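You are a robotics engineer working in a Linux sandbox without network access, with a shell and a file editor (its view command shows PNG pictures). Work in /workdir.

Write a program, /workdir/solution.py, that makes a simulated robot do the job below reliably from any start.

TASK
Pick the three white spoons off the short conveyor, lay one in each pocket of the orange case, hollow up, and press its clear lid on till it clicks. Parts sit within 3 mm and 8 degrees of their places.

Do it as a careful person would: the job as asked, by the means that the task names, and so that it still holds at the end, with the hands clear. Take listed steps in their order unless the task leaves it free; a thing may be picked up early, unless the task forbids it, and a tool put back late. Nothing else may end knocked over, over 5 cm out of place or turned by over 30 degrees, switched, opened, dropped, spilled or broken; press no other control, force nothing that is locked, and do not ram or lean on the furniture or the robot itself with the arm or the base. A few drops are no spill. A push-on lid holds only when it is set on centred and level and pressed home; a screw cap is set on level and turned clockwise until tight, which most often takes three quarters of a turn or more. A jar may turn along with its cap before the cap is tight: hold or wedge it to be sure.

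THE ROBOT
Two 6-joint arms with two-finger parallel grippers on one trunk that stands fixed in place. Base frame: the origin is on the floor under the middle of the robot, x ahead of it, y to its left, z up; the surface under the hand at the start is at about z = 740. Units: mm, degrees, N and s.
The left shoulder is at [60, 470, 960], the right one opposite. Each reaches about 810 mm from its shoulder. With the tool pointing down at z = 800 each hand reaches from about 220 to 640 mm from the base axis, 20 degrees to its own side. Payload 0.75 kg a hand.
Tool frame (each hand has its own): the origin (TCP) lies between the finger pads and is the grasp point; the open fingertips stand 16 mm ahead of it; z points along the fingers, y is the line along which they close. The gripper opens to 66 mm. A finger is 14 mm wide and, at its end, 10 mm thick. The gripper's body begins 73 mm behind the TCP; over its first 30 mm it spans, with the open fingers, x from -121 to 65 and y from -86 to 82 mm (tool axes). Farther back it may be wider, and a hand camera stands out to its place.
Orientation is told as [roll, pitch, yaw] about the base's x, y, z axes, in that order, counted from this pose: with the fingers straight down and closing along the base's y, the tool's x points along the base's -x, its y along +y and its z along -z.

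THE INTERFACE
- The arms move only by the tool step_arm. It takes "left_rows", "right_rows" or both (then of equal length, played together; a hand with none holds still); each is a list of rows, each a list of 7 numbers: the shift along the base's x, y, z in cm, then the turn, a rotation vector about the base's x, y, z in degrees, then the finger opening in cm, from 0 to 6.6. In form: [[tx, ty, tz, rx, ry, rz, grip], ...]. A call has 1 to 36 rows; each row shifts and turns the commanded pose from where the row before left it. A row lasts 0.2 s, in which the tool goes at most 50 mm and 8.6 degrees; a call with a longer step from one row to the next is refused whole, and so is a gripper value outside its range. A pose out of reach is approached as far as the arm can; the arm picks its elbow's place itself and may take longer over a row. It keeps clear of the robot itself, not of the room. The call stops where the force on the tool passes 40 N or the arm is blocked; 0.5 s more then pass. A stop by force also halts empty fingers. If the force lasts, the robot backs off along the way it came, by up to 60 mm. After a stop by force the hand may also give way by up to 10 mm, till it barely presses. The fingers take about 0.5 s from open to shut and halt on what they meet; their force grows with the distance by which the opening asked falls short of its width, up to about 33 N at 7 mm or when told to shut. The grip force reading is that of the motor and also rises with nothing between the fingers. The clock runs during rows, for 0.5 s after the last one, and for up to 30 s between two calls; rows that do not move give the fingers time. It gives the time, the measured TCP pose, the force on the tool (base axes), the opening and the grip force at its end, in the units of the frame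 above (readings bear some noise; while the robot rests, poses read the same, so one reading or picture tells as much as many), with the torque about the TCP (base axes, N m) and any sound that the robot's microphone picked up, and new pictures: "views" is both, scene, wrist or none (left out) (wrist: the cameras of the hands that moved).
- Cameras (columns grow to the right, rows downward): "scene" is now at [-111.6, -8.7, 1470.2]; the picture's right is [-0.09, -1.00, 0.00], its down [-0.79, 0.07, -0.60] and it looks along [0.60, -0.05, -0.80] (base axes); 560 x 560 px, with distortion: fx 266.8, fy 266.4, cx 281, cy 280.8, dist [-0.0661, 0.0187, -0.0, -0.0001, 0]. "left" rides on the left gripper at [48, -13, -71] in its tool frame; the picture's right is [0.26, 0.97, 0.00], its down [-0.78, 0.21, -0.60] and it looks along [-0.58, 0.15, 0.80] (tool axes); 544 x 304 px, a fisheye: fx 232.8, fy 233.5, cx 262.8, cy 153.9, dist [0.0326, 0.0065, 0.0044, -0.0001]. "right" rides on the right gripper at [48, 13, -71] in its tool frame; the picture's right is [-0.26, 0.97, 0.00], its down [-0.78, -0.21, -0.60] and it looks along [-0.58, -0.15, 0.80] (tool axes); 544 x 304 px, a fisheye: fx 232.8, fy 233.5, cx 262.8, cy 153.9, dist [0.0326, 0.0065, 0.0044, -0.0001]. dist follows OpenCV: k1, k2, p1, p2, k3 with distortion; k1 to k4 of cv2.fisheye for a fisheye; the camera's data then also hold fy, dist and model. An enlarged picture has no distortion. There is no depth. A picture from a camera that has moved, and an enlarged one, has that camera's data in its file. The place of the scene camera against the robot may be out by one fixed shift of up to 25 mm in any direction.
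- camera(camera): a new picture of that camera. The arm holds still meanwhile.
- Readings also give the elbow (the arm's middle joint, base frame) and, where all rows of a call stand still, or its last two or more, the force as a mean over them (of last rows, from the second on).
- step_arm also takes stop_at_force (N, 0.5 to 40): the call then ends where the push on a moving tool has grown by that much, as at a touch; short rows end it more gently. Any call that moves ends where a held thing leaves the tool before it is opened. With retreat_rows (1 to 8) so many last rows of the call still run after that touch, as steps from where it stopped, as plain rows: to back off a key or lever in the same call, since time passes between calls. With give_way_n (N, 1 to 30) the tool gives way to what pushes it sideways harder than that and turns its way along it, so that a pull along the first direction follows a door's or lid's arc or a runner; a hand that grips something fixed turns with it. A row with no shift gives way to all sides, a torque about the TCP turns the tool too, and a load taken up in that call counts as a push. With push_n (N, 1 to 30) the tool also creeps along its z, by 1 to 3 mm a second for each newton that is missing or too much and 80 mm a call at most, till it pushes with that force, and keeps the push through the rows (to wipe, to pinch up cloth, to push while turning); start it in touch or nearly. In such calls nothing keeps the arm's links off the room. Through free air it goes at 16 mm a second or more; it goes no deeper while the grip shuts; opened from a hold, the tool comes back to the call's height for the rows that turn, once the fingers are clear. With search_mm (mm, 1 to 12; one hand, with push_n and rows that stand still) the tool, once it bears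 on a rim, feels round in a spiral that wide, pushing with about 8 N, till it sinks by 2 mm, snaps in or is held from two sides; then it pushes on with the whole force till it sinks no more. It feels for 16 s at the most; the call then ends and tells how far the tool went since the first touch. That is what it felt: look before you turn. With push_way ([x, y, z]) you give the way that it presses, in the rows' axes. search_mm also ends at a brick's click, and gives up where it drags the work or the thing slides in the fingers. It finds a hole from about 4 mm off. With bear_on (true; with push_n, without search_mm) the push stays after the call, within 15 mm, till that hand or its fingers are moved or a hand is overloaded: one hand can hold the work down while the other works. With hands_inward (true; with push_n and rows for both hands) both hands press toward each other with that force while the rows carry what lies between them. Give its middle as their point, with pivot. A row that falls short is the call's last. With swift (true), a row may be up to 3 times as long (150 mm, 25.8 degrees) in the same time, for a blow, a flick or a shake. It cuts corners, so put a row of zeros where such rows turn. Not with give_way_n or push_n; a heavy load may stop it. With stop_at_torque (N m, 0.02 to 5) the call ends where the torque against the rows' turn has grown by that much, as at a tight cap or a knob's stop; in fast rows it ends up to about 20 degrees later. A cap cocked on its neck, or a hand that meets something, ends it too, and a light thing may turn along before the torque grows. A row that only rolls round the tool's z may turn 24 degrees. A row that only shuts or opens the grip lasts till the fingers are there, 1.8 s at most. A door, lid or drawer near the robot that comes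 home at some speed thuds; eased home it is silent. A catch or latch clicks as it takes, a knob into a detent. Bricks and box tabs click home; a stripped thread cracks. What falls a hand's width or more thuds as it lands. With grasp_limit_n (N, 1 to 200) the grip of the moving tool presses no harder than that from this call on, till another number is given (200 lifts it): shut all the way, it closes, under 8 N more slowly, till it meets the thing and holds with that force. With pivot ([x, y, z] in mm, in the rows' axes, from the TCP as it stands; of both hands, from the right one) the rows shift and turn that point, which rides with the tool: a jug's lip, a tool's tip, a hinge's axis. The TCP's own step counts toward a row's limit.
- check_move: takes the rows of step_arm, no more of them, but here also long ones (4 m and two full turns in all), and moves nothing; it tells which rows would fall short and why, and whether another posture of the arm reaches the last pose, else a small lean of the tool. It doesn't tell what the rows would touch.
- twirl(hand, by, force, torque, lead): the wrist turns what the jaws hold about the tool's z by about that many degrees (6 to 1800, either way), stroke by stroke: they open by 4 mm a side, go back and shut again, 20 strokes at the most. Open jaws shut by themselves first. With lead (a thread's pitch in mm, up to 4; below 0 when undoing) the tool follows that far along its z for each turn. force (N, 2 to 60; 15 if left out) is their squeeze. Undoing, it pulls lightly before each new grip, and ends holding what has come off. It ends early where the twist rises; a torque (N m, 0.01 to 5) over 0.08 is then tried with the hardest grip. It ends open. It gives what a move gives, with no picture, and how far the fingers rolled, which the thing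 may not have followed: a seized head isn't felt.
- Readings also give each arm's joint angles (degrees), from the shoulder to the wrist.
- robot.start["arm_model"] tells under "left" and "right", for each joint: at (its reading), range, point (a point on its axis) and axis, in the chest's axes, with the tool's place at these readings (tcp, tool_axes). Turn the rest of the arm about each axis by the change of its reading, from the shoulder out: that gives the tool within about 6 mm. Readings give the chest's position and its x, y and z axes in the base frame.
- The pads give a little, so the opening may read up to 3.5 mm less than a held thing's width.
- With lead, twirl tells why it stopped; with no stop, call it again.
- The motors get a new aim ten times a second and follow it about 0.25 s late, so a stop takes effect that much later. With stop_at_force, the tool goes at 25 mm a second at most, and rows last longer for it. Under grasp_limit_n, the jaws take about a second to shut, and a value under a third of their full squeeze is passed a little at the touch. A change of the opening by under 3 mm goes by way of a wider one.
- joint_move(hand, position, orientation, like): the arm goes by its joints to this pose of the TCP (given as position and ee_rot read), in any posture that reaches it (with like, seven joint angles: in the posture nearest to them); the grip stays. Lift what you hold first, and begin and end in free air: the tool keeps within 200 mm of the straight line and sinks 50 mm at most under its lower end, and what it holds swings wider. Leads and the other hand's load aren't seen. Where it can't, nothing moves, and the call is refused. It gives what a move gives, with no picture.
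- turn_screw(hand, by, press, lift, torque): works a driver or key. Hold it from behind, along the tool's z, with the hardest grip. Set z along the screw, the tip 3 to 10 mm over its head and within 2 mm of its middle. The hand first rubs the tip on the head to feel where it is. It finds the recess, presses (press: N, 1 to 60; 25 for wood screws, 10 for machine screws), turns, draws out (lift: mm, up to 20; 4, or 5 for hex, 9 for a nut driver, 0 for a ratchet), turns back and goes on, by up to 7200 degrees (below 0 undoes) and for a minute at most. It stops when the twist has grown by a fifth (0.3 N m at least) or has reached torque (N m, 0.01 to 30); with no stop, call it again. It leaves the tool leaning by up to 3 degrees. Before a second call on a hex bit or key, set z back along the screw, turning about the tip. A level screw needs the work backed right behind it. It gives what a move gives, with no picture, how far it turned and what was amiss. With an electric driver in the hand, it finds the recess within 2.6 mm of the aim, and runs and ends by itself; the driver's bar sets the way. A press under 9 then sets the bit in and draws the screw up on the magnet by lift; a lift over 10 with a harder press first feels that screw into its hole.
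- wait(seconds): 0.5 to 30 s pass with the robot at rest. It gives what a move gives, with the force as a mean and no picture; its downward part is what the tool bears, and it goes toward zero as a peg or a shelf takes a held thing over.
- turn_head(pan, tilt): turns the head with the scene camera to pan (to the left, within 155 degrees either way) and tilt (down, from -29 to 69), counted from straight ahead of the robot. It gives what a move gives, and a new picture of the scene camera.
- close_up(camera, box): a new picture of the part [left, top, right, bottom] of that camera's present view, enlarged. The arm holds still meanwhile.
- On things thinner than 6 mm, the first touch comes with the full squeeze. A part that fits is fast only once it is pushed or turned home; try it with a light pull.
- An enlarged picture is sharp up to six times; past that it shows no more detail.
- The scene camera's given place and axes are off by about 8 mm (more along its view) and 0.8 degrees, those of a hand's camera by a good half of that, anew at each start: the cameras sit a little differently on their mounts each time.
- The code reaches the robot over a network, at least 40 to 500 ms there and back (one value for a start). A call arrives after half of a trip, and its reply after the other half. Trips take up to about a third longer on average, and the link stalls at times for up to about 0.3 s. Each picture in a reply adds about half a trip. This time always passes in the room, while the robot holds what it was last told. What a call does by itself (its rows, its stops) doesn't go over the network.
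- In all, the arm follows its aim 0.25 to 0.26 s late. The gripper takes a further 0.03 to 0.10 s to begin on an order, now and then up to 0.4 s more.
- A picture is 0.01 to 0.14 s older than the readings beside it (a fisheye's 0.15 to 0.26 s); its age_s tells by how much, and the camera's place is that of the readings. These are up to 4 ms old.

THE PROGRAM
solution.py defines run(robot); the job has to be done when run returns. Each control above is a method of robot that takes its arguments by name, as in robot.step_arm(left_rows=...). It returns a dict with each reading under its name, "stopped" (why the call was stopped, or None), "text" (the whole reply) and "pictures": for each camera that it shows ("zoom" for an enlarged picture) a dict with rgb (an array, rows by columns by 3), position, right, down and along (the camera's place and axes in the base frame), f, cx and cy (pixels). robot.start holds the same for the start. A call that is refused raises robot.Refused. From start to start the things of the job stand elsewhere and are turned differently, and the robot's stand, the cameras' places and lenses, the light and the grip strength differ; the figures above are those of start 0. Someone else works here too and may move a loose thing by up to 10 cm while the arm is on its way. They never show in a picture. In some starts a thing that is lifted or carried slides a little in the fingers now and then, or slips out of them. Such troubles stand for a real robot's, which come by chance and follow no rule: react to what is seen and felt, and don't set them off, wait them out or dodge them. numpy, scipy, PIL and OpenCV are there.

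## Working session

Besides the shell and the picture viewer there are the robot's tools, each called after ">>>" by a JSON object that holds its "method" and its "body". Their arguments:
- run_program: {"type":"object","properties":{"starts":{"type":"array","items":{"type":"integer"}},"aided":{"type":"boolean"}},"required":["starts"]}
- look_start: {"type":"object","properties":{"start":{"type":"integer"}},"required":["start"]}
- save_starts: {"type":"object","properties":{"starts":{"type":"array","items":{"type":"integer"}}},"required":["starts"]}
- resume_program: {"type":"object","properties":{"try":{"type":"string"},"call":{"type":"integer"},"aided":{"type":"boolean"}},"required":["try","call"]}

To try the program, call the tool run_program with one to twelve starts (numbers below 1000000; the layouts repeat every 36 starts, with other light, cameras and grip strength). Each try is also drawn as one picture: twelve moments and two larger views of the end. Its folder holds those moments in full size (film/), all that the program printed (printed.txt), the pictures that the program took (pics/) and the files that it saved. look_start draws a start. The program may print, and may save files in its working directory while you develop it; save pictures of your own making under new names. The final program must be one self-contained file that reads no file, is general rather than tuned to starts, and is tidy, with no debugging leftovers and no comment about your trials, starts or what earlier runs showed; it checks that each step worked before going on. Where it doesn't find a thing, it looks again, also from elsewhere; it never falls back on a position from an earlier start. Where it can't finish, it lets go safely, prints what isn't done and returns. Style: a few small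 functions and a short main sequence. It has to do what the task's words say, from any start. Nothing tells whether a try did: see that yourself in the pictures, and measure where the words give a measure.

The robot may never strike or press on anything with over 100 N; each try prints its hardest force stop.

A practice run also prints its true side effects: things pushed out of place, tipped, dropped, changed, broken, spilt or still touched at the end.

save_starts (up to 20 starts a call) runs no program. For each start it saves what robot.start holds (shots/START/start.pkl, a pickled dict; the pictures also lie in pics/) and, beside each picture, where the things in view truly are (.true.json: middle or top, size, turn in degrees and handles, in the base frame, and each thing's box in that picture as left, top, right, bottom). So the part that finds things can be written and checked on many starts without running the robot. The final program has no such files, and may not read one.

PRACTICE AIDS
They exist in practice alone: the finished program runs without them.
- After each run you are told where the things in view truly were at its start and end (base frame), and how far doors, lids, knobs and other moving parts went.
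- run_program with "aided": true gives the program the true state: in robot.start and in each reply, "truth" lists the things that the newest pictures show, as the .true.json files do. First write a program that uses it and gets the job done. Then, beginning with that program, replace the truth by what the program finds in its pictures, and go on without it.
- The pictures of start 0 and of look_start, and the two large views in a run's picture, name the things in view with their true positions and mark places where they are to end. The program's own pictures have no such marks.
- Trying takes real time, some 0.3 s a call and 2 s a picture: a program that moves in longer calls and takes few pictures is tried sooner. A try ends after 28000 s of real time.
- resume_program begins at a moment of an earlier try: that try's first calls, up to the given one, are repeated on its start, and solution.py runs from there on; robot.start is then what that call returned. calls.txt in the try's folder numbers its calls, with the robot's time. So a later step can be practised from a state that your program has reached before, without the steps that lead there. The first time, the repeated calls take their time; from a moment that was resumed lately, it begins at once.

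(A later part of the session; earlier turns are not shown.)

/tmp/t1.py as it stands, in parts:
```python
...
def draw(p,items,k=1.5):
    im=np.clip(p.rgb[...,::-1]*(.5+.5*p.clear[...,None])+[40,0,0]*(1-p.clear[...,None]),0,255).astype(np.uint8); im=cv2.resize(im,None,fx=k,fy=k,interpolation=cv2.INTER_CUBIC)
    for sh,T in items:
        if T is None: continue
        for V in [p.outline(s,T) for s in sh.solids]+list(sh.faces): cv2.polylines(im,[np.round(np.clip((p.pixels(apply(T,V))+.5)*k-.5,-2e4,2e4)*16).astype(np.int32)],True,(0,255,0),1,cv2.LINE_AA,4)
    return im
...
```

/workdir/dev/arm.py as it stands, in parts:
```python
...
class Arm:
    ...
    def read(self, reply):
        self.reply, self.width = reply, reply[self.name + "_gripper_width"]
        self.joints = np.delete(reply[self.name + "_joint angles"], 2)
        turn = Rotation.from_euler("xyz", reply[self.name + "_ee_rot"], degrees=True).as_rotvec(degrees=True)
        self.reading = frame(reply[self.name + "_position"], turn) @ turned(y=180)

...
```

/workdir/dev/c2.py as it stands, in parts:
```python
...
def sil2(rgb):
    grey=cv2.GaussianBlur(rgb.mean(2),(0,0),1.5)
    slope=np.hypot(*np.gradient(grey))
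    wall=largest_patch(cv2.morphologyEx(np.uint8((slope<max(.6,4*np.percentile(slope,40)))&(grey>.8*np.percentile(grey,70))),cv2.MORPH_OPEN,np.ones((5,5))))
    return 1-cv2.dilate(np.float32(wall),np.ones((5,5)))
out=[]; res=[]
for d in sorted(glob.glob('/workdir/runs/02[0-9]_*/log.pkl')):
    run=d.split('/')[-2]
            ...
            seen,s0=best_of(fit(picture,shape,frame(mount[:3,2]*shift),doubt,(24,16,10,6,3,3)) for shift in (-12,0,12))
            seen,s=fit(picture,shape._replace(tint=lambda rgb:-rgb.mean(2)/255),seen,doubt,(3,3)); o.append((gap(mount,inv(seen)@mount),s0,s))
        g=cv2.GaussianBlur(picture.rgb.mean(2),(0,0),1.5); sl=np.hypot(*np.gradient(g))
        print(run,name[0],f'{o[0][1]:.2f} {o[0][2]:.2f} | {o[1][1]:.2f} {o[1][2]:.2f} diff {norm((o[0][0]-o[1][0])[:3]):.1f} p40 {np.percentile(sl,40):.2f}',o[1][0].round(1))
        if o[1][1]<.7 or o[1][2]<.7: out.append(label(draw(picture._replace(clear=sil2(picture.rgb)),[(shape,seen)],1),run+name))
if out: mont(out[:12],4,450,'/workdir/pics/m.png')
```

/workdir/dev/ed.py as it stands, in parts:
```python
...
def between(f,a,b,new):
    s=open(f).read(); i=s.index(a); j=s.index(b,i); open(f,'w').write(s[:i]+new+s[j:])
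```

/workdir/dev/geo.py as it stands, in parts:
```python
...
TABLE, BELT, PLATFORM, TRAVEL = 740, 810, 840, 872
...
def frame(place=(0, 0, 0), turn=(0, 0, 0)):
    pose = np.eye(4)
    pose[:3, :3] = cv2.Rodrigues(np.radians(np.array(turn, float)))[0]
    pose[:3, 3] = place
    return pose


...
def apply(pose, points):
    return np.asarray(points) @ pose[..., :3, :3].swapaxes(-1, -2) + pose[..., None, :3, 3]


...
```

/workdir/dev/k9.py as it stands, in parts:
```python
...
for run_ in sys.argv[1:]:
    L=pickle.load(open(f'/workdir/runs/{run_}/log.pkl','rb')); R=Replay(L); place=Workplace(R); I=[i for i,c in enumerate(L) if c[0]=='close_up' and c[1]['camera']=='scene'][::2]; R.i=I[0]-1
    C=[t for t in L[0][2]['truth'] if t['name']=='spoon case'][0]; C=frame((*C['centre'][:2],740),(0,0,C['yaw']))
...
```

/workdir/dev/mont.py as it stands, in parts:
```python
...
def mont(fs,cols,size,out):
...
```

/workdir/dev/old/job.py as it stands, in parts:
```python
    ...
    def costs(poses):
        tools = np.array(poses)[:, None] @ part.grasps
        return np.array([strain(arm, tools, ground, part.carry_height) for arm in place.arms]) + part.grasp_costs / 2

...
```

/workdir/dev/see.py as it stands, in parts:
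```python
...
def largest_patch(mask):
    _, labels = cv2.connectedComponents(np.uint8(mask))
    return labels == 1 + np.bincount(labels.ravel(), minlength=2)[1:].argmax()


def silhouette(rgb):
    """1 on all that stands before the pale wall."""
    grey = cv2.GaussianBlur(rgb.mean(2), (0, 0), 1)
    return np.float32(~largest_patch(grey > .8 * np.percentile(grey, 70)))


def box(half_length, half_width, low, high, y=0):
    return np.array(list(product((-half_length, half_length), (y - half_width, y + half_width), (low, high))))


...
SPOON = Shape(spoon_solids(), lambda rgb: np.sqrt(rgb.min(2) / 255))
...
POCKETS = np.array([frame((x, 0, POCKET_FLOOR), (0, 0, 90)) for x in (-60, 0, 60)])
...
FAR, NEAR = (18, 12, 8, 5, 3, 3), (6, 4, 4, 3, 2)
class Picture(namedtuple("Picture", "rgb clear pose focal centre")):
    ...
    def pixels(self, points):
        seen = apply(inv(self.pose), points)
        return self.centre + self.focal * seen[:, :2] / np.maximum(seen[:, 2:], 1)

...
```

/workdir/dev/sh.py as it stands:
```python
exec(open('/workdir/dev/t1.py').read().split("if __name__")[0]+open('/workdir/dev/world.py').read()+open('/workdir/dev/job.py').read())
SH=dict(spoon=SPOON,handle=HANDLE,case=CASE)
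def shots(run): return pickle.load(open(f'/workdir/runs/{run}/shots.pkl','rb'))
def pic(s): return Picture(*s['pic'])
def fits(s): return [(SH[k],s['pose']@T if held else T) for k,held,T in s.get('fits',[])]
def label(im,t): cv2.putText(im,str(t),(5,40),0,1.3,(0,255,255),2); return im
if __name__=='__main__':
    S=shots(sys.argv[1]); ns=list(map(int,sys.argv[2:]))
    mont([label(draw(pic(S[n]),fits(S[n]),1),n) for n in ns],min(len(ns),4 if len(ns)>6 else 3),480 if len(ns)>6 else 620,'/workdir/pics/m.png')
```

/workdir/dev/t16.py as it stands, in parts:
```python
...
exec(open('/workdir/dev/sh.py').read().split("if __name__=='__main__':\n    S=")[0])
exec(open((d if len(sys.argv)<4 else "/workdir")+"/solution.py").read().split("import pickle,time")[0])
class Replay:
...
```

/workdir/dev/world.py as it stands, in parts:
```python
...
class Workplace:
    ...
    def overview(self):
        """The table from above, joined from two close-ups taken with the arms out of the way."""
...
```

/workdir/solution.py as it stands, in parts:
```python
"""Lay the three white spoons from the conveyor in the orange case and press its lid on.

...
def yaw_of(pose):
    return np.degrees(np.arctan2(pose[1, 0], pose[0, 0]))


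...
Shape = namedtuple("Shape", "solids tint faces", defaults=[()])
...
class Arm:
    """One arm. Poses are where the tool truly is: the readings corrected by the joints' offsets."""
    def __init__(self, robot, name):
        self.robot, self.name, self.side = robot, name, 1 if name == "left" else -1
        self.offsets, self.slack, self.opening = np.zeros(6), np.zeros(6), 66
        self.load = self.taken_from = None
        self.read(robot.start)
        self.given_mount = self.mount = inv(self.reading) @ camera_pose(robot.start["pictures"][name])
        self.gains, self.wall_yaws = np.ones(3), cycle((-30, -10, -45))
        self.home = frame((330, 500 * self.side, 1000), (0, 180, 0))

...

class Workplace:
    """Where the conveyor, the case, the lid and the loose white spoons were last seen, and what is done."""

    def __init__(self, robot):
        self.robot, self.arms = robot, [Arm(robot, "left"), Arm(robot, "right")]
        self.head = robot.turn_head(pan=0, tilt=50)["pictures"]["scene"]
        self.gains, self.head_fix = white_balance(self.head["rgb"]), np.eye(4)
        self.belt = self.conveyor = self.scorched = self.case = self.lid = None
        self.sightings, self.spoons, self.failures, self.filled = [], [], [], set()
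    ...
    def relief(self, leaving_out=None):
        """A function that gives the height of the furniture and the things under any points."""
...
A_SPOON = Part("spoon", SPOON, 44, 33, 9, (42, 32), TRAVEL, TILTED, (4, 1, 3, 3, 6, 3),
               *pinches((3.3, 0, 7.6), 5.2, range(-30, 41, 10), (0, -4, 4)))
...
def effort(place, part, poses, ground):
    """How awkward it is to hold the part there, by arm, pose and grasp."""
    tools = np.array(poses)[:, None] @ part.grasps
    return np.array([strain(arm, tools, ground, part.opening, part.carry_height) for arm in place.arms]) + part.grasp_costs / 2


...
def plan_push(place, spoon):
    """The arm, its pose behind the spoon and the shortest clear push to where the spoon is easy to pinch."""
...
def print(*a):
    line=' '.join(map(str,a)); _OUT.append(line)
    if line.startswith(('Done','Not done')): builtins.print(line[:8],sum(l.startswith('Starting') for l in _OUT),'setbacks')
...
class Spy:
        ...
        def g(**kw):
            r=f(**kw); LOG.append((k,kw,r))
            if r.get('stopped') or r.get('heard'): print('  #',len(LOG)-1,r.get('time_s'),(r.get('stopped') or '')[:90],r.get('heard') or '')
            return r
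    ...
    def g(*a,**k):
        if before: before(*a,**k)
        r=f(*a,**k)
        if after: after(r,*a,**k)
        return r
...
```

```bash
cd /workdir; export OMP_NUM_THREADS=1; python3 - <<'E'
s=open('dev/c2.py').read()
s=s.replace("""    slope=np.hypot(*np.gradient(grey))
    wall=largest_patch(cv2.morphologyEx(np.uint8((slope<max(.6,4*np.percentile(slope,40)))&(grey>.8*np.percentile(grey,70))),cv2.MORPH_OPEN,np.ones((5,5))))
    return 1-cv2.dilate(np.float32(wall),np.ones((5,5)))""","""    even=(np.hypot(*np.gradient(grey))<.8)&(grey>.7*np.percentile(grey,70))
    wall=largest_patch(cv2.erode(np.uint8(even),np.ones((5,5))))
    return 1-cv2.dilate(np.float32(wall),cv2.getStructuringElement(cv2.MORPH_ELLIPSE,(13,13)))""")
s=s.replace("seen,doubt,(3,3))","seen,doubt,(3,3) if t is silhouette else NEAR)").replace("o[1][1]<.7 or o[1][2]<.7","o[1][1]<.55 or o[1][2]<.6").replace("02[0-9]_*","02[1-5]_*")
open('dev/c2.py','w').write(s)
E
python3 dev/c2.py | grep -v "^02[23]"
```

```text
021_start37 l 0.62 0.65 | 0.53 0.65 diff 0.1 p40 0.14 [ 1.2  4.2 -2.3  0.2  0.6 -0.1]
021_start37 r 0.67 0.66 | 0.67 0.66 diff 0.0 p40 0.11 [-1.8  4.7  3.8 -0.2  0.2  0.3]
024_start36 l 0.63 0.66 | 0.62 0.66 diff 0.1 p40 0.15 [ 0.3 -0.2 -5.6 -0.1  0.2 -0.3]
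024_start36 r 0.63 0.64 | 0.63 0.65 diff 0.0 p40 0.15 [ 5.3 -2.3  1.9 -0.1  0.3  0.9]
024_start38 l 0.66 0.68 | 0.66 0.68 diff 0.1 p40 0.13 [-4.5  1.   2.4  0.1 -0.   0.2]
024_start38 r 0.64 0.65 | 0.64 0.67 diff 0.2 p40 0.13 [ 1.5  3.6 -1.6  0.2  0.2 -0.2]
024_start39 l 0.64 0.67 | 0.63 0.67 diff 0.1 p40 0.13 [ 1.5 -2.  -0.  -0.4  0.5  0. ]
024_start39 r 0.69 0.70 | 0.69 0.72 diff 0.1 p40 0.13 [ 0.1 -0.4 10.5  0.2  0.3  0.5]
024_start44 l 0.64 0.66 | 0.64 0.66 diff 0.1 p40 0.13 [ 2.5  0.7 -4.   0.1 -0.  -0.1]
024_start44 r 0.64 0.65 | 0.64 0.65 diff 0.1 p40 0.12 [ 1.6  5.  -0.9 -0.1 -0.   0.2]
024_start45 l 0.70 0.71 | 0.70 0.71 diff 0.1 p40 0.13 [-7.4  4.8  5.7  0.2 -0.2 -0.7]
024_start45 r 0.65 0.66 | 0.65 0.66 diff 0.0 p40 0.13 [ 1.6  0.6  0.2 -0.2  0.6 -0.4]
024_start47 l 0.64 0.67 | 0.64 0.68 diff 0.1 p40 0.12 [ 0.3  0.9 -1.5  0.   0.3 -0.3]
024_start47 r 0.65 0.67 | 0.65 0.68 diff 0.2 p40 0.11 [-1.  -4.   2.   0.1 -0.2 -0.1]
024_start52 l 0.65 0.66 | 0.58 0.67 diff 0.1 p40 0.12 [ 0.5 -2.7  0.9 -0.1 -0.1  0.4]
024_start52 r 0.68 0.68 | 0.67 0.69 diff 0.1 p40 0.12 [-0.  -3.3  7.6  0.6  0.3  0.2]
024_start66 l 0.65 0.66 | 0.65 0.66 diff 0.0 p40 0.13 [0.8 0.5 0.4 0.2 0.  0.1]
024_start66 r 0.67 0.67 | 0.67 0.69 diff 0.0 p40 0.13 [-3.4  1.9  5.1 -0.4 -0.   0. ]
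025_start38 l 0.66 0.68 | 0.67 0.68 diff 0.1 p40 0.13 [-4.5  1.   2.4  0.1 -0.   0.2]
025_start38 r 0.64 0.65 | 0.64 0.66 diff 0.2 p40 0.13 [ 1.5  3.6 -1.6  0.2  0.2 -0.2]
025_start39 l 0.64 0.67 | 0.63 0.67 diff 0.1 p40 0.13 [ 1.5 -2.  -0.  -0.4  0.5  0. ]
025_start39 r 0.69 0.70 | 0.69 0.72 diff 0.1 p40 0.13 [ 0.1 -0.4 10.5  0.2  0.3  0.5]
025_start42 l 0.63 0.66 | 0.63 0.65 diff 0.1 p40 0.12 [-1.3  1.7 -4.  -0.1  0.5 -0.2]
025_start42 r 0.70 0.73 | 0.70 0.73 diff 0.1 p40 0.12 [-8.6 -4.5  5.3 -0.2  0.4  0.1]
025_start54 l 0.66 0.67 | 0.59 0.54 diff 10.2 p40 0.13 [-2.1  2.5  4.7 -0.7  0.3  0.3]
025_start54 r 0.32 0.67 | 0.67 0.68 diff 0.1 p40 0.14 [-1.3 -1.8  6.6 -0.   0.3 -0.2]
025_start57 l 0.65 0.68 | 0.55 0.68 diff 0.0 p40 0.16 [-3.5 -0.1 -0.7 -0.2  0.4 -0.3]
025_start57 r 0.64 0.67 | 0.64 0.68 diff 0.1 p40 0.13 [-1.4 -3.8  3.2  0.3  0.2 -0.3]
025_start59 l 0.70 0.69 | 0.70 0.69 diff 0.1 p40 0.12 [-3.4  3.3  6.9 -0.2  0.5 -0.5]
025_start59 r 0.68 0.69 | 0.68 0.70 diff 0.0 p40 0.12 [-3.1 -0.7  6.9  0.1  0.   0.5]
025_start69 l 0.48 0.62 | 0.42 0.62 diff 0.1 p40 0.15 [ 0.1 -2.8  6.6 -0.1  0.   0.5]
025_start69 r 0.50 0.65 | 0.61 0.67 diff 0.1 p40 0.13 [ 4.4  0.6 -4.3  0.3 -0.1 -0.1]
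025_start70 l 0.65 0.65 | 0.64 0.66 diff 0.1 p40 0.13 [ 1.   3.   1.8  0.4  0.2 -0.6]
025_start70 r 0.67 0.69 | 0.67 0.71 diff 0.0 p40 0.15 [-3.1 -1.   4.1 -0.5  0.5  0.2]
```

View /workdir/pics/m.png

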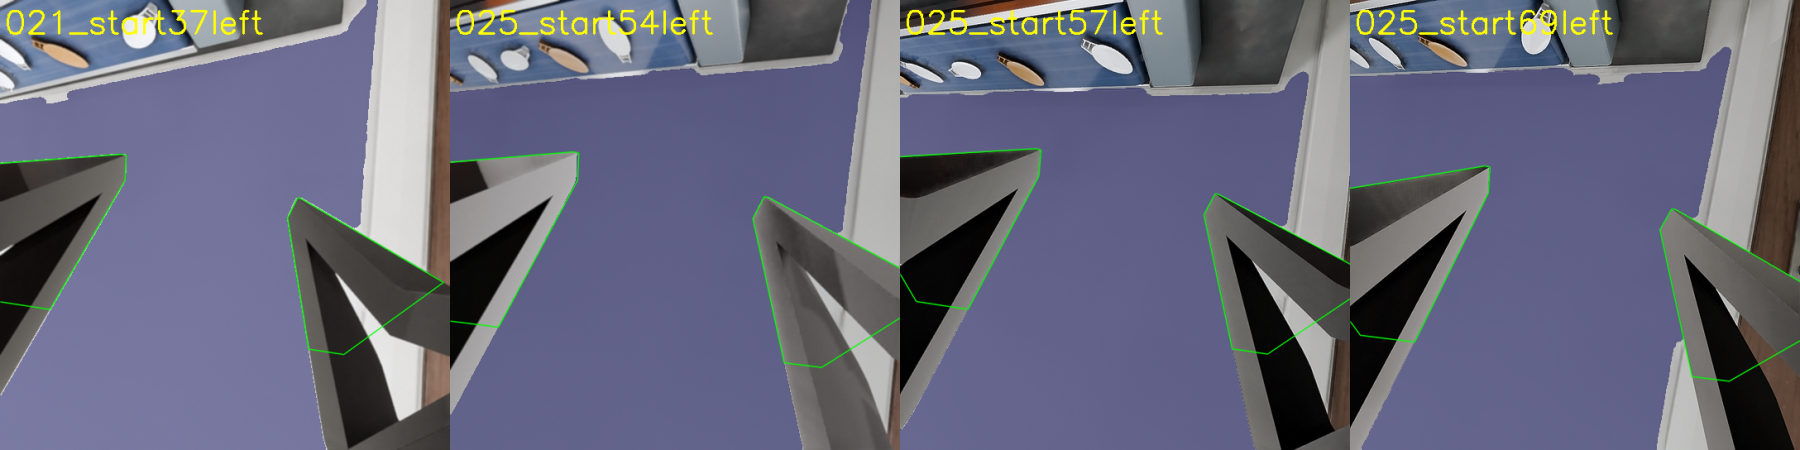

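```bash
cd /workdir; export OMP_NUM_THREADS=1; cat > dev/st.py <<'E'
"""state of a run just before call N: st.py RUN N  -> cached pickle; load(run,n) gives a Workplace under the present code"""
import sys,pickle,os,subprocess
def cache(run_,n):
    d=f'/workdir/runs/{run_}'; g={}
    exec(open(d+'/solution.py').read(),g); g['KEEP']=True
    class Replay:
        class Refused(Exception): pass
        def __init__(s,L): s.L=L; s.i=0; s.start=L[0][2]
        def __getattr__(s,k):
            def f(**kw):
                s.i+=1; assert s.L[s.i][0]==k,(s.i,k,s.L[s.i][0]); return s.L[s.i][2]
            return f
    L=pickle.load(open(d+'/log.pkl','rb'))[:n+1]; P=[]; init=g['Workplace'].__init__
    g['Workplace'].__init__=lambda s,r:(P.append(s),init(s,r))[1]
    sv=g['Workplace'].survey; out={}
    def survey(s):
        sv(s); out[len(g['LOG'])-1]=pickle.dumps(({k:(v if k!='conveyor' else v.solids) for k,v in vars(s).items() if k not in('robot','arms','head')},[{k:v for k,v in vars(a).items() if k not in('robot','reply','wall_yaws','load')} for a in s.arms]))
    g['Workplace'].survey=survey
    try: g['run'](Replay(L))
    except (IndexError,AssertionError) as e: print('stopped',repr(e))
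    pickle.dump(out,open(d+'/states.pkl','wb'))
def load(run_,n):
    f=f'/workdir/runs/{run_}/states.pkl'
    if not os.path.exists(f) or n not in pickle.load(open(f,'rb')): cache(run_,n)
    v,arms=pickle.loads(pickle.load(open(f,'rb'))[n]); p=Workplace.__new__(Workplace); vars(p).update(v); p.conveyor=Shape(p.conveyor,None); p.arms=[]
    for d in arms: a=Arm.__new__(Arm); vars(a).update(d); p.arms.append(a)
    return p
if __name__=='__main__' and 'Workplace' not in globals(): cache(sys.argv[1],int(sys.argv[2]))
E
(python3 dev/st.py 025_start57 89; python3 dev/st.py 025_start69 170) & (python3 dev/st.py 025_start39 104; python3 dev/st.py 025_start42 106); wait
cat > dev/p1.py <<'E'
exec(open('/workdir/dev/sh.py').read().split("if __name__=='__main__':\n    S=")[0]); exec(open('/workdir/dev/st.py').read())
out=[]
for run_,n in (('025_start57',89),('025_start69',170),('025_start39',104),('025_start42',106)):
    p=load(run_,n); s=p.spoons[0]; g=p.relief(); print(run_,p.belt[:3,3],s[:3,3],yaw_of(s),[a.offsets for a in p.arms])
    print(' pinch',effort(p,A_SPOON,[s],g).min(2).T, 'bare',effort(p,A_SPOON,[s],lambda q:q[...,2]*0).min(2).T)
    X,Y=np.meshgrid(np.arange(760,150,-1.),np.arange(550,-550,-1.),indexing='ij'); H=g(np.dstack([X,Y,X]))
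    out.append(cv2.applyColorMap(np.uint8(np.clip((H-730)*2.2,0,255)),cv2.COLORMAP_JET))
    try: print(plan_push(p,s)[2])
    except Setback as e: print(e)
mont(out,2,900,'/workdir/pics/m.png')
E
python3 dev/p1.py; cat dev/mont.py
```

```text
stopped IndexError('list index out of range')
stopped IndexError('list index out of range')
stopped IndexError('list index out of range')
stopped IndexError('list index out of range')
025_start57 [531.71 -45.29 740.  ] [534.96 -63.55 809.96] 96.9588129360005 [array([ 0.28, -0.08,  0.07, -0.33,  1.63,  2.5 ]), array([-0.21,  0.07,  0.11,  0.27,  1.96, -0.73])]
 pinch [[ inf 0.49]] bare [[ inf 0.41]]
[-31.88  -8.54   0.  ]
025_start69 [ 541.91 -103.7   740.  ] [541.07 155.93 809.8 ] -41.19581817963322 [array([-0.22, -0.34,  0.13,  1.27, -1.43,  0.87]), array([ 0.38,  0.05,  0.12, -2.37,  0.02,  0.78])]
 pinch [[inf inf]] bare [[0.1 inf]]
no hand reaches the spoon and its place
025_start39 [540.38  94.19 740.  ] [529.86 356.   809.73] -46.71384513538961 [array([-1.44, -0.34, -0.01,  5.06, -0.19, -1.19]), array([-0.55, -0.18,  0.14,  0.18,  1.61, -1.85])]
 pinch [[inf inf]] bare [[0.01  inf]]
no hand reaches the spoon and its place
025_start42 [486.67  -0.45 740.  ] [475.16 256.34 809.98] -160.00351698700547 [array([ 1.08, -0.06,  0.11, -3.8 ,  0.54, -1.54]), array([-0.17, -0.22, -0.17,  0.37,  1.35, -2.7 ])]
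 pinch [[inf inf]] bare [[0.01  inf]]
no hand reaches the spoon and its place
import sys,cv2,numpy as np
def mont(fs,cols,size,out):
    ims=[]
    for f in fs:
        im=cv2.imread(f) if isinstance(f,str) else f
        s=size/max(im.shape[:2]); im=cv2.resize(im,None,fx=s,fy=s,interpolation=cv2.INTER_AREA if s<1 else cv2.INTER_CUBIC)
        if isinstance(f,str): cv2.putText(im,f.split('/')[-1][:-4],(3,14),0,0.45,(0,255,255),1)
        ims.append(im)
    H=max(i.shape[0] for i in ims)
    ims=[cv2.copyMakeBorder(i,0,H-i.shape[0],0,size-i.shape[1],0) for i in ims]
    while len(ims)%cols: ims.append(ims[0]*0)
    cv2.imwrite(out,np.vstack([np.hstack(ims[i:i+cols]) for i in range(0,len(ims),cols)]))
if __name__=='__main__':
    mont(sys.argv[3:],int(sys.argv[1]),int(sys.argv[2]),'/workdir/pics/m.png')
```

View /workdir/pics/m.png

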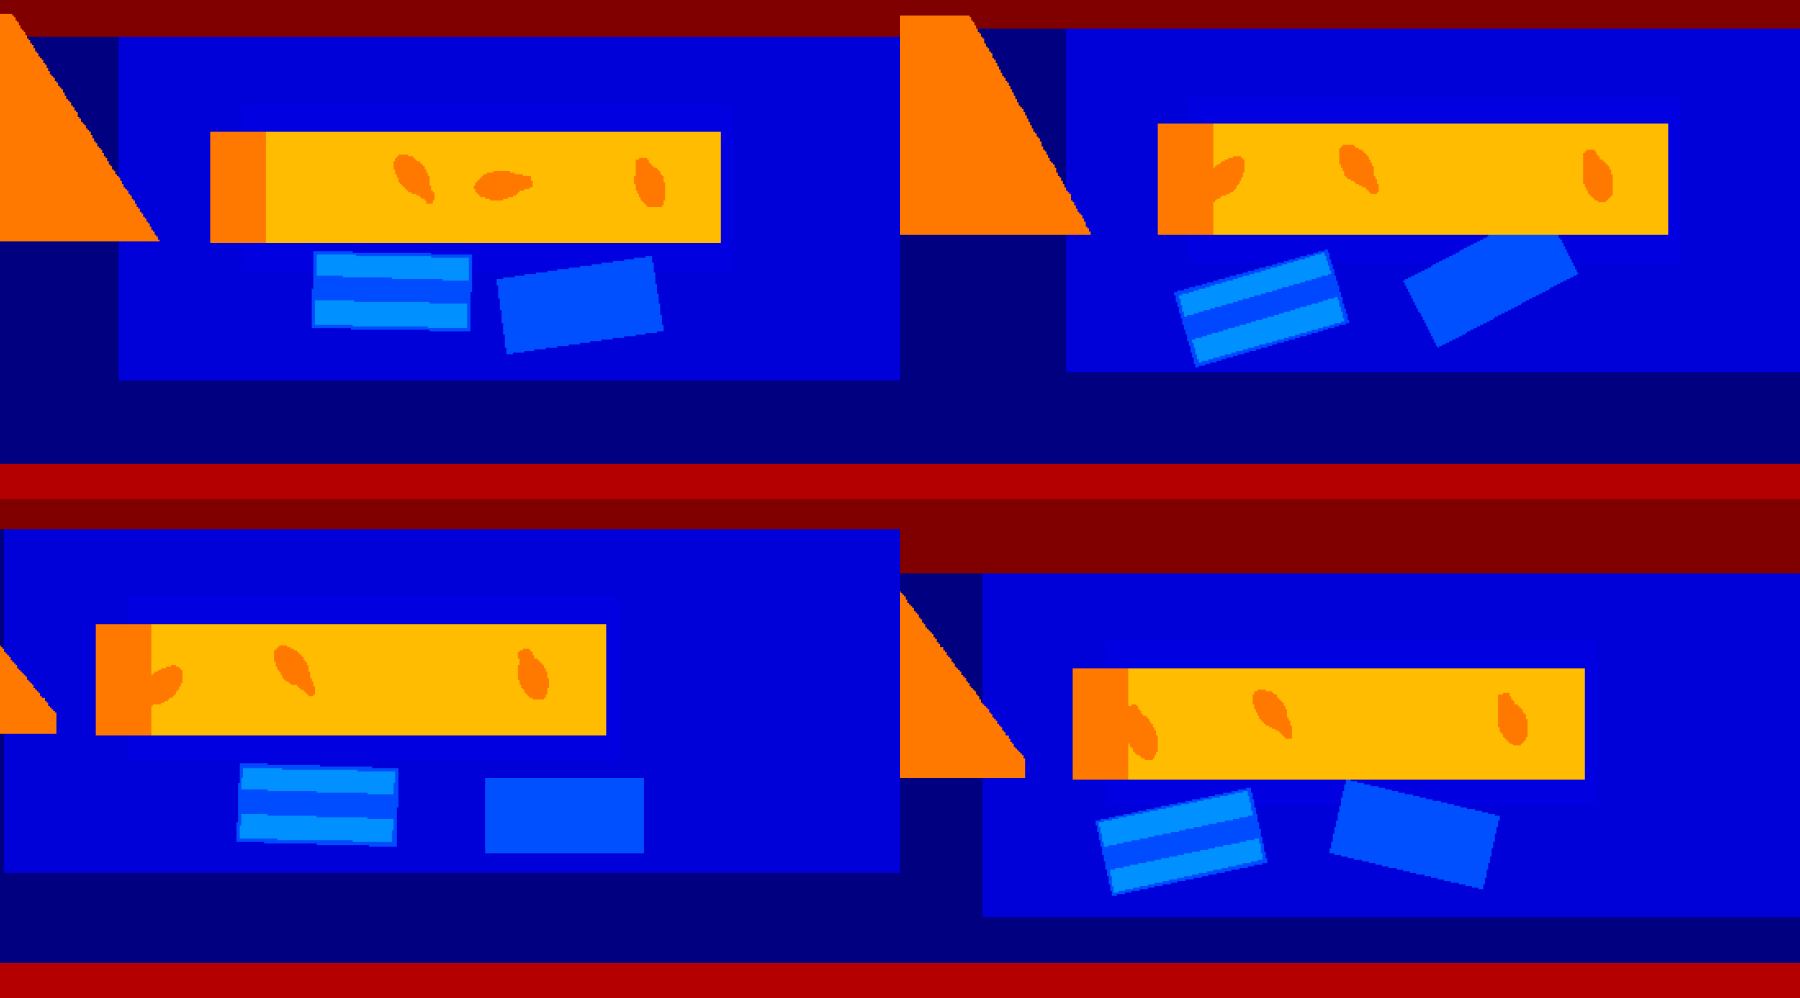

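```bash
cd /workdir; export OMP_NUM_THREADS=1; cat > dev/p2.py <<'E'
exec(open('/workdir/dev/sh.py').read().split("if __name__=='__main__':\n    S=")[0]); exec(open('/workdir/dev/st.py').read())
class Replay:
    def __init__(s,L): s.L=L; s.i=0; s.start=L[0][2]
    def __getattr__(s,k):
        def g(**kw):
            s.i+=1; assert s.L[s.i][0]==k,(s.i,k,s.L[s.i][0]); return s.L[s.i][2]
        return g
Arm.park=lambda a:None
out=[]
for run_,n in (('025_start57',89),('025_start69',170),('025_start39',104),('025_start42',106)):
    p=load(run_,n); L=pickle.load(open(f'/workdir/runs/{run_}/log.pkl','rb')); p.robot=R=Replay(L); p.head=L[1][2]['pictures']['scene']; R.i=n-2; top=p.overview()
    print(run_,p.belt[:3,3],p.conveyor.solids[1][:,1].min(),[(t['centre'],t['yaw'],t['tilt']) for t in L[n][2]['truth'] if 'scorch' in t['name'] or t['name']=='long spoon' and t['centre'][2]>800])
    im=draw(top,[(Shape([s[s[:,2]>0] for s in p.conveyor.solids],None),p.belt)]+[(SPOON,T) for T in p.spoons],3)
    c=(top.pixels([p.belt[:3,3]+(0,260,70)])[0]*3).astype(int); out.append(np.ascontiguousarray(im[max(c[1]-360,0):c[1]+360,c[0]-300:c[0]+300]))
mont(out,4,600,'/workdir/pics/m.png')
E
python3 dev/p2.py
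```

```text
025_start57 [531.71 -45.29 740.  ] 273.0473527625833 [([547.0, -66.0, 814.0], 95.0, 0), ([550.0, -250.0, 814.0], -160.0, 0)]
025_start69 [ 541.91 -103.7   740.  ] 272.93103207470654 [([539.0, 163.0, 814.0], -44.0, 8), ([550.0, -300.0, 814.0], -160.0, 0)]
025_start39 [540.38  94.19 740.  ] 273.12481188335454 [([532.0, 363.0, 814.0], -51.0, 7), ([555.0, 195.0, 814.0], 38.0, 0)]
025_start42 [486.67  -0.45 740.  ] 273.6602303347224 [([479.0, 258.0, 814.0], -159.0, 0), ([500.0, -200.0, 814.0], -160.0, 0)]
```

View /workdir/pics/m.png

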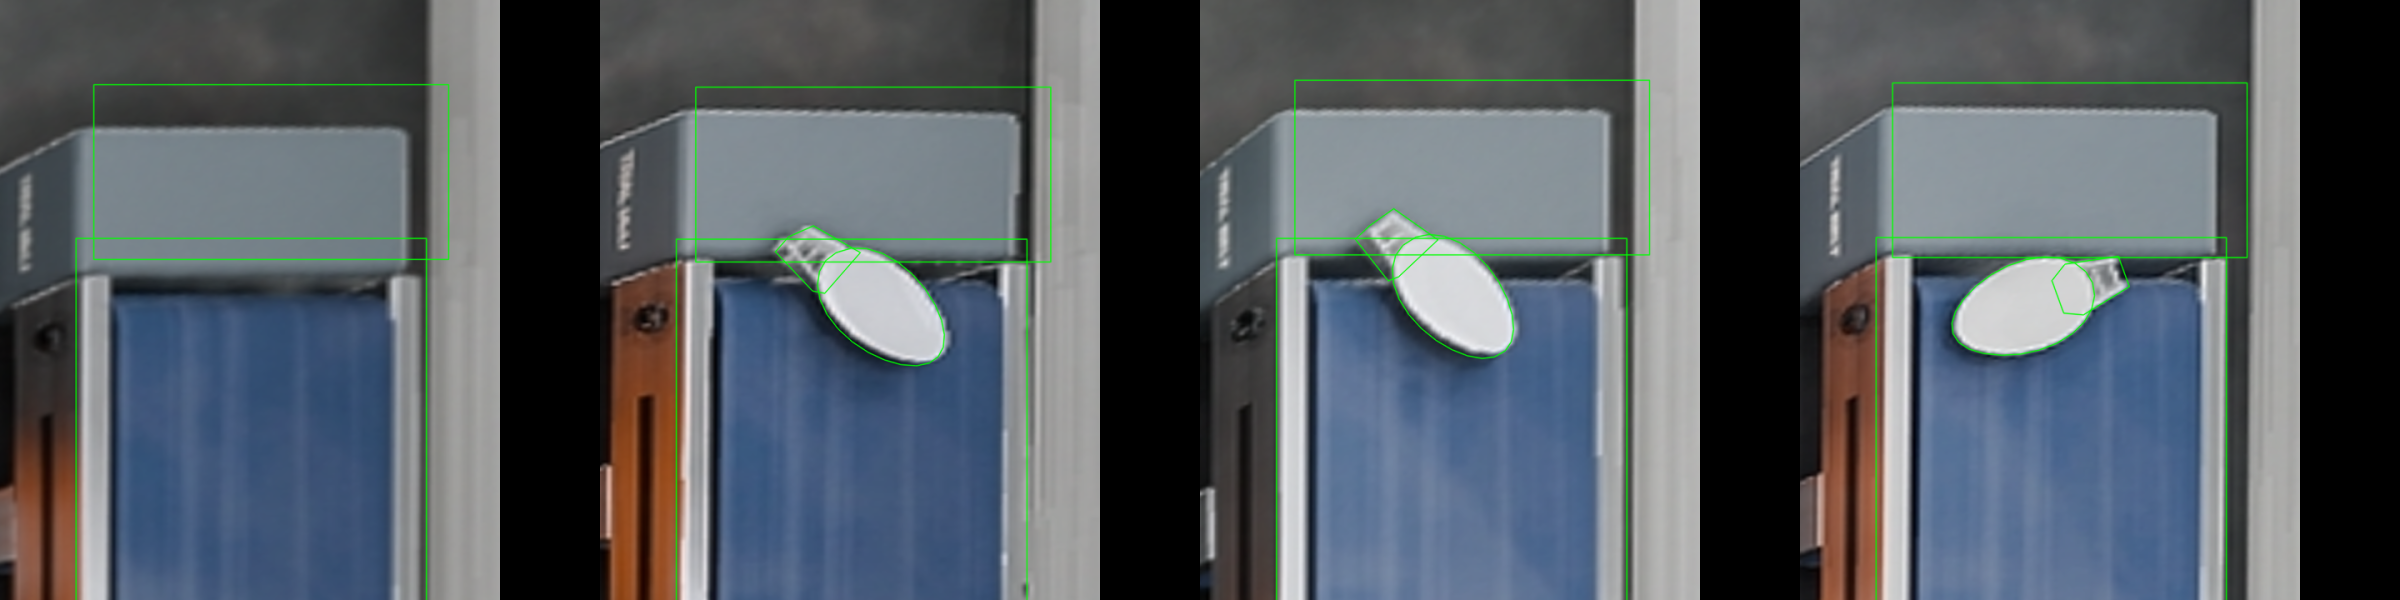

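```bash
cd /workdir; export OMP_NUM_THREADS=1; cat > dev/p3.py <<'E'
exec(open('/workdir/dev/sh.py').read().split("if __name__=='__main__':\n    S=")[0]); exec(open('/workdir/dev/st.py').read())
p=load('025_start57',89); ground=p.relief(); part=A_SPOON
xs, ys = (np.linspace(-half, half, half // 6 + 1) for half in part.footprint)
choices = product(p.belt[0, 3] + np.arange(-200, 30, 12), range(-200, 201, 15), range(0, 360, 15))
spots = np.array([frame((x, y, 0), (0, 0, yaw)) for x, y, yaw in choices])
heights = ground(apply(spots, list(product(xs, ys, [0])))); spots[:, 2, 3] = heights[:, 0]
spots = spots[(heights == TABLE).all(1) | (heights == BELT).all(1)]; print(len(spots),(spots[:,2,3]<800).sum())
t=time.time(); at_spot=effort(p,part,spots,ground); print(time.time()-t)
at_goal=costs=effort(p,part,[p.case@POCKETS[0]],ground); src=effort(p,part,p.spoons,ground)
print('goal',at_goal.min((1,2)),'both arms',np.isfinite(at_spot.min(2)).all(0).sum())
for k in np.argsort(at_spot.min(2).sum(0))[:12]: print(spots[k,:3,3],round(yaw_of(spots[k])),at_spot.min(2)[:,k])
for _ in range(3):
    onward=(at_spot+costs.min(1,keepdims=True)).min((0,2)); costs=np.concatenate([at_goal,at_spot+onward[:,None]+1.5],1)
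    T=src+costs; a,k,g=np.unravel_index(T.argmin(),T.shape); print(T.min(),a,spots[k-1,:3,3],yaw_of(spots[k-1]),np.degrees(np.arcsin(part.grasps[g][2,0])))
E
python3 dev/p3.py; python3 dev/rp.py 022_start39 >/dev/null; grep -n "plan\|gripped\|settle" runs/022_start39/printed.txt | head -40 | cut -c1-170
```

```text
584 0
0.16887617111206055
goal [0.07  inf] both arms 0
[ 499.71 -170.    810.  ] 90 [ inf 0.01]
[ 499.71 -170.    810.  ] -90 [ inf 0.01]
[ 499.71 -155.    810.  ] 90 [ inf 0.02]
[ 499.71 -155.    810.  ] -90 [ inf 0.02]
[ 499.71 -140.    810.  ] 90 [ inf 0.02]
[ 499.71 -140.    810.  ] -90 [ inf 0.02]
[499.71 100.   810.  ] 90 [0.03  inf]
[499.71 100.   810.  ] -90 [0.03  inf]
[499.71 115.   810.  ] 90 [0.02  inf]
[499.71 115.   810.  ] -90 [0.03  inf]
[499.71 130.   810.  ] 90 [0.02  inf]
[499.71 130.   810.  ] -90 [0.02  inf]
inf 0 [559.71 175.   810.  ] -90.00000000000001 -29.999999999999996
inf 0 [559.71 175.   810.  ] -90.00000000000001 -29.999999999999996
inf 0 [559.71 175.   810.  ] -90.00000000000001 -29.999999999999996
3:plan 38 spoon left from (530.2 358.5 809.9 y-42.1 r-0.0 p-0.0) lean -0 roll 0 to 0
6:    gripped 48 32.9 7.5
14:plan 65 spoon left from (541.6 108.2 810.0 y-83.7 r0.0 p0.0) lean 10 roll 0 to 1
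17:    gripped 75 32.8 7.5
25:plan 95 spoon left from (552.2 25.0 810.0 y162.5 r-0.0 p-0.0) lean 30 roll 0 to (388.5 25.0 740.0 y180.0 r0.0 p0.0)
28:    gripped 106 33.0 8.0
30:plan 117 spoon left from (389.2 27.3 740.0 y179.2 r-0.0 p0.0) lean -0 roll 0 to 0
33:    gripped 128 33.2 7.7
41:plan 144 lid right from (375.3 -137.7 740.0 y90.5 r-0.0 p-0.0) lean 10 roll 0 to (364.5 -50.0 740.0 y90.0 r0.0 p0.0)
44:    gripped 153 15.4 32.9
46:plan 164 lid left from (367.6 -49.0 740.0 y90.0 r-0.0 p0.0) lean 10 roll 0 to 1
49:    gripped 174 15.2 33.0
```

```bash
cd /workdir/dev; export OMP_NUM_THREADS=1; cp geo.py see.py arm.py world.py job.py old/; python3 - <<'E'
from ed import *
between('geo.py','def silhouette(rgb):','def box(','''def silhouette(rgb):
    """1 on all that stands before the pale, even wall."""
    grey = cv2.GaussianBlur(rgb.mean(2), (0, 0), 1.5)
    even = (np.hypot(*np.gradient(grey)) < .8) & (grey > .7 * np.percentile(grey, 70))
    wall = largest_patch(cv2.erode(np.uint8(even), np.ones((5, 5))))
    return 1 - cv2.dilate(np.float32(wall), cv2.getStructuringElement(cv2.MORPH_ELLIPSE, (13, 13)))


''')
E
cat ed.py; grep -n "def silhouette" -A12 geo.py see.py
```

```text
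def sub(f,a,b):
    s=open(f).read(); assert s.count(a)==1,(f,a,s.count(a)); open(f,'w').write(s.replace(a,b))
def between(f,a,b,new):
    s=open(f).read(); i=s.index(a); j=s.index(b,i); open(f,'w').write(s[:i]+new+s[j:])
see.py:12:def silhouette(rgb):
see.py-13-    """1 on all that stands before the pale wall."""
see.py-14-    grey = cv2.GaussianBlur(rgb.mean(2), (0, 0), 1)
see.py-15-    return np.float32(~largest_patch(grey > .8 * np.percentile(grey, 70)))
see.py-16-
see.py-17-
see.py-18-def box(half_length, half_width, low, high, y=0):
see.py-19-    return np.array(list(product((-half_length, half_length), (y - half_width, y + half_width), (low, high))))
see.py-20-
see.py-21-
see.py-22-def rounded_box(half_length, half_width, low, high, radius):
see.py-23-    core = box(half_length - radius, half_width - radius, low + radius, high - radius)
see.py-24-    ways = np.array([way for way in product((-1, 0, 1), repeat=3) if any(way)])Traceback (most recent call last):
  File "<stdin>", line 2, in <module>
  File "/workdir/dev/ed.py", line 4, in between
    s=open(f).read(); i=s.index(a); j=s.index(b,i); open(f,'w').write(s[:i]+new+s[j:])
                        ~~~~~~~^^^
ValueError: substring not found
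```

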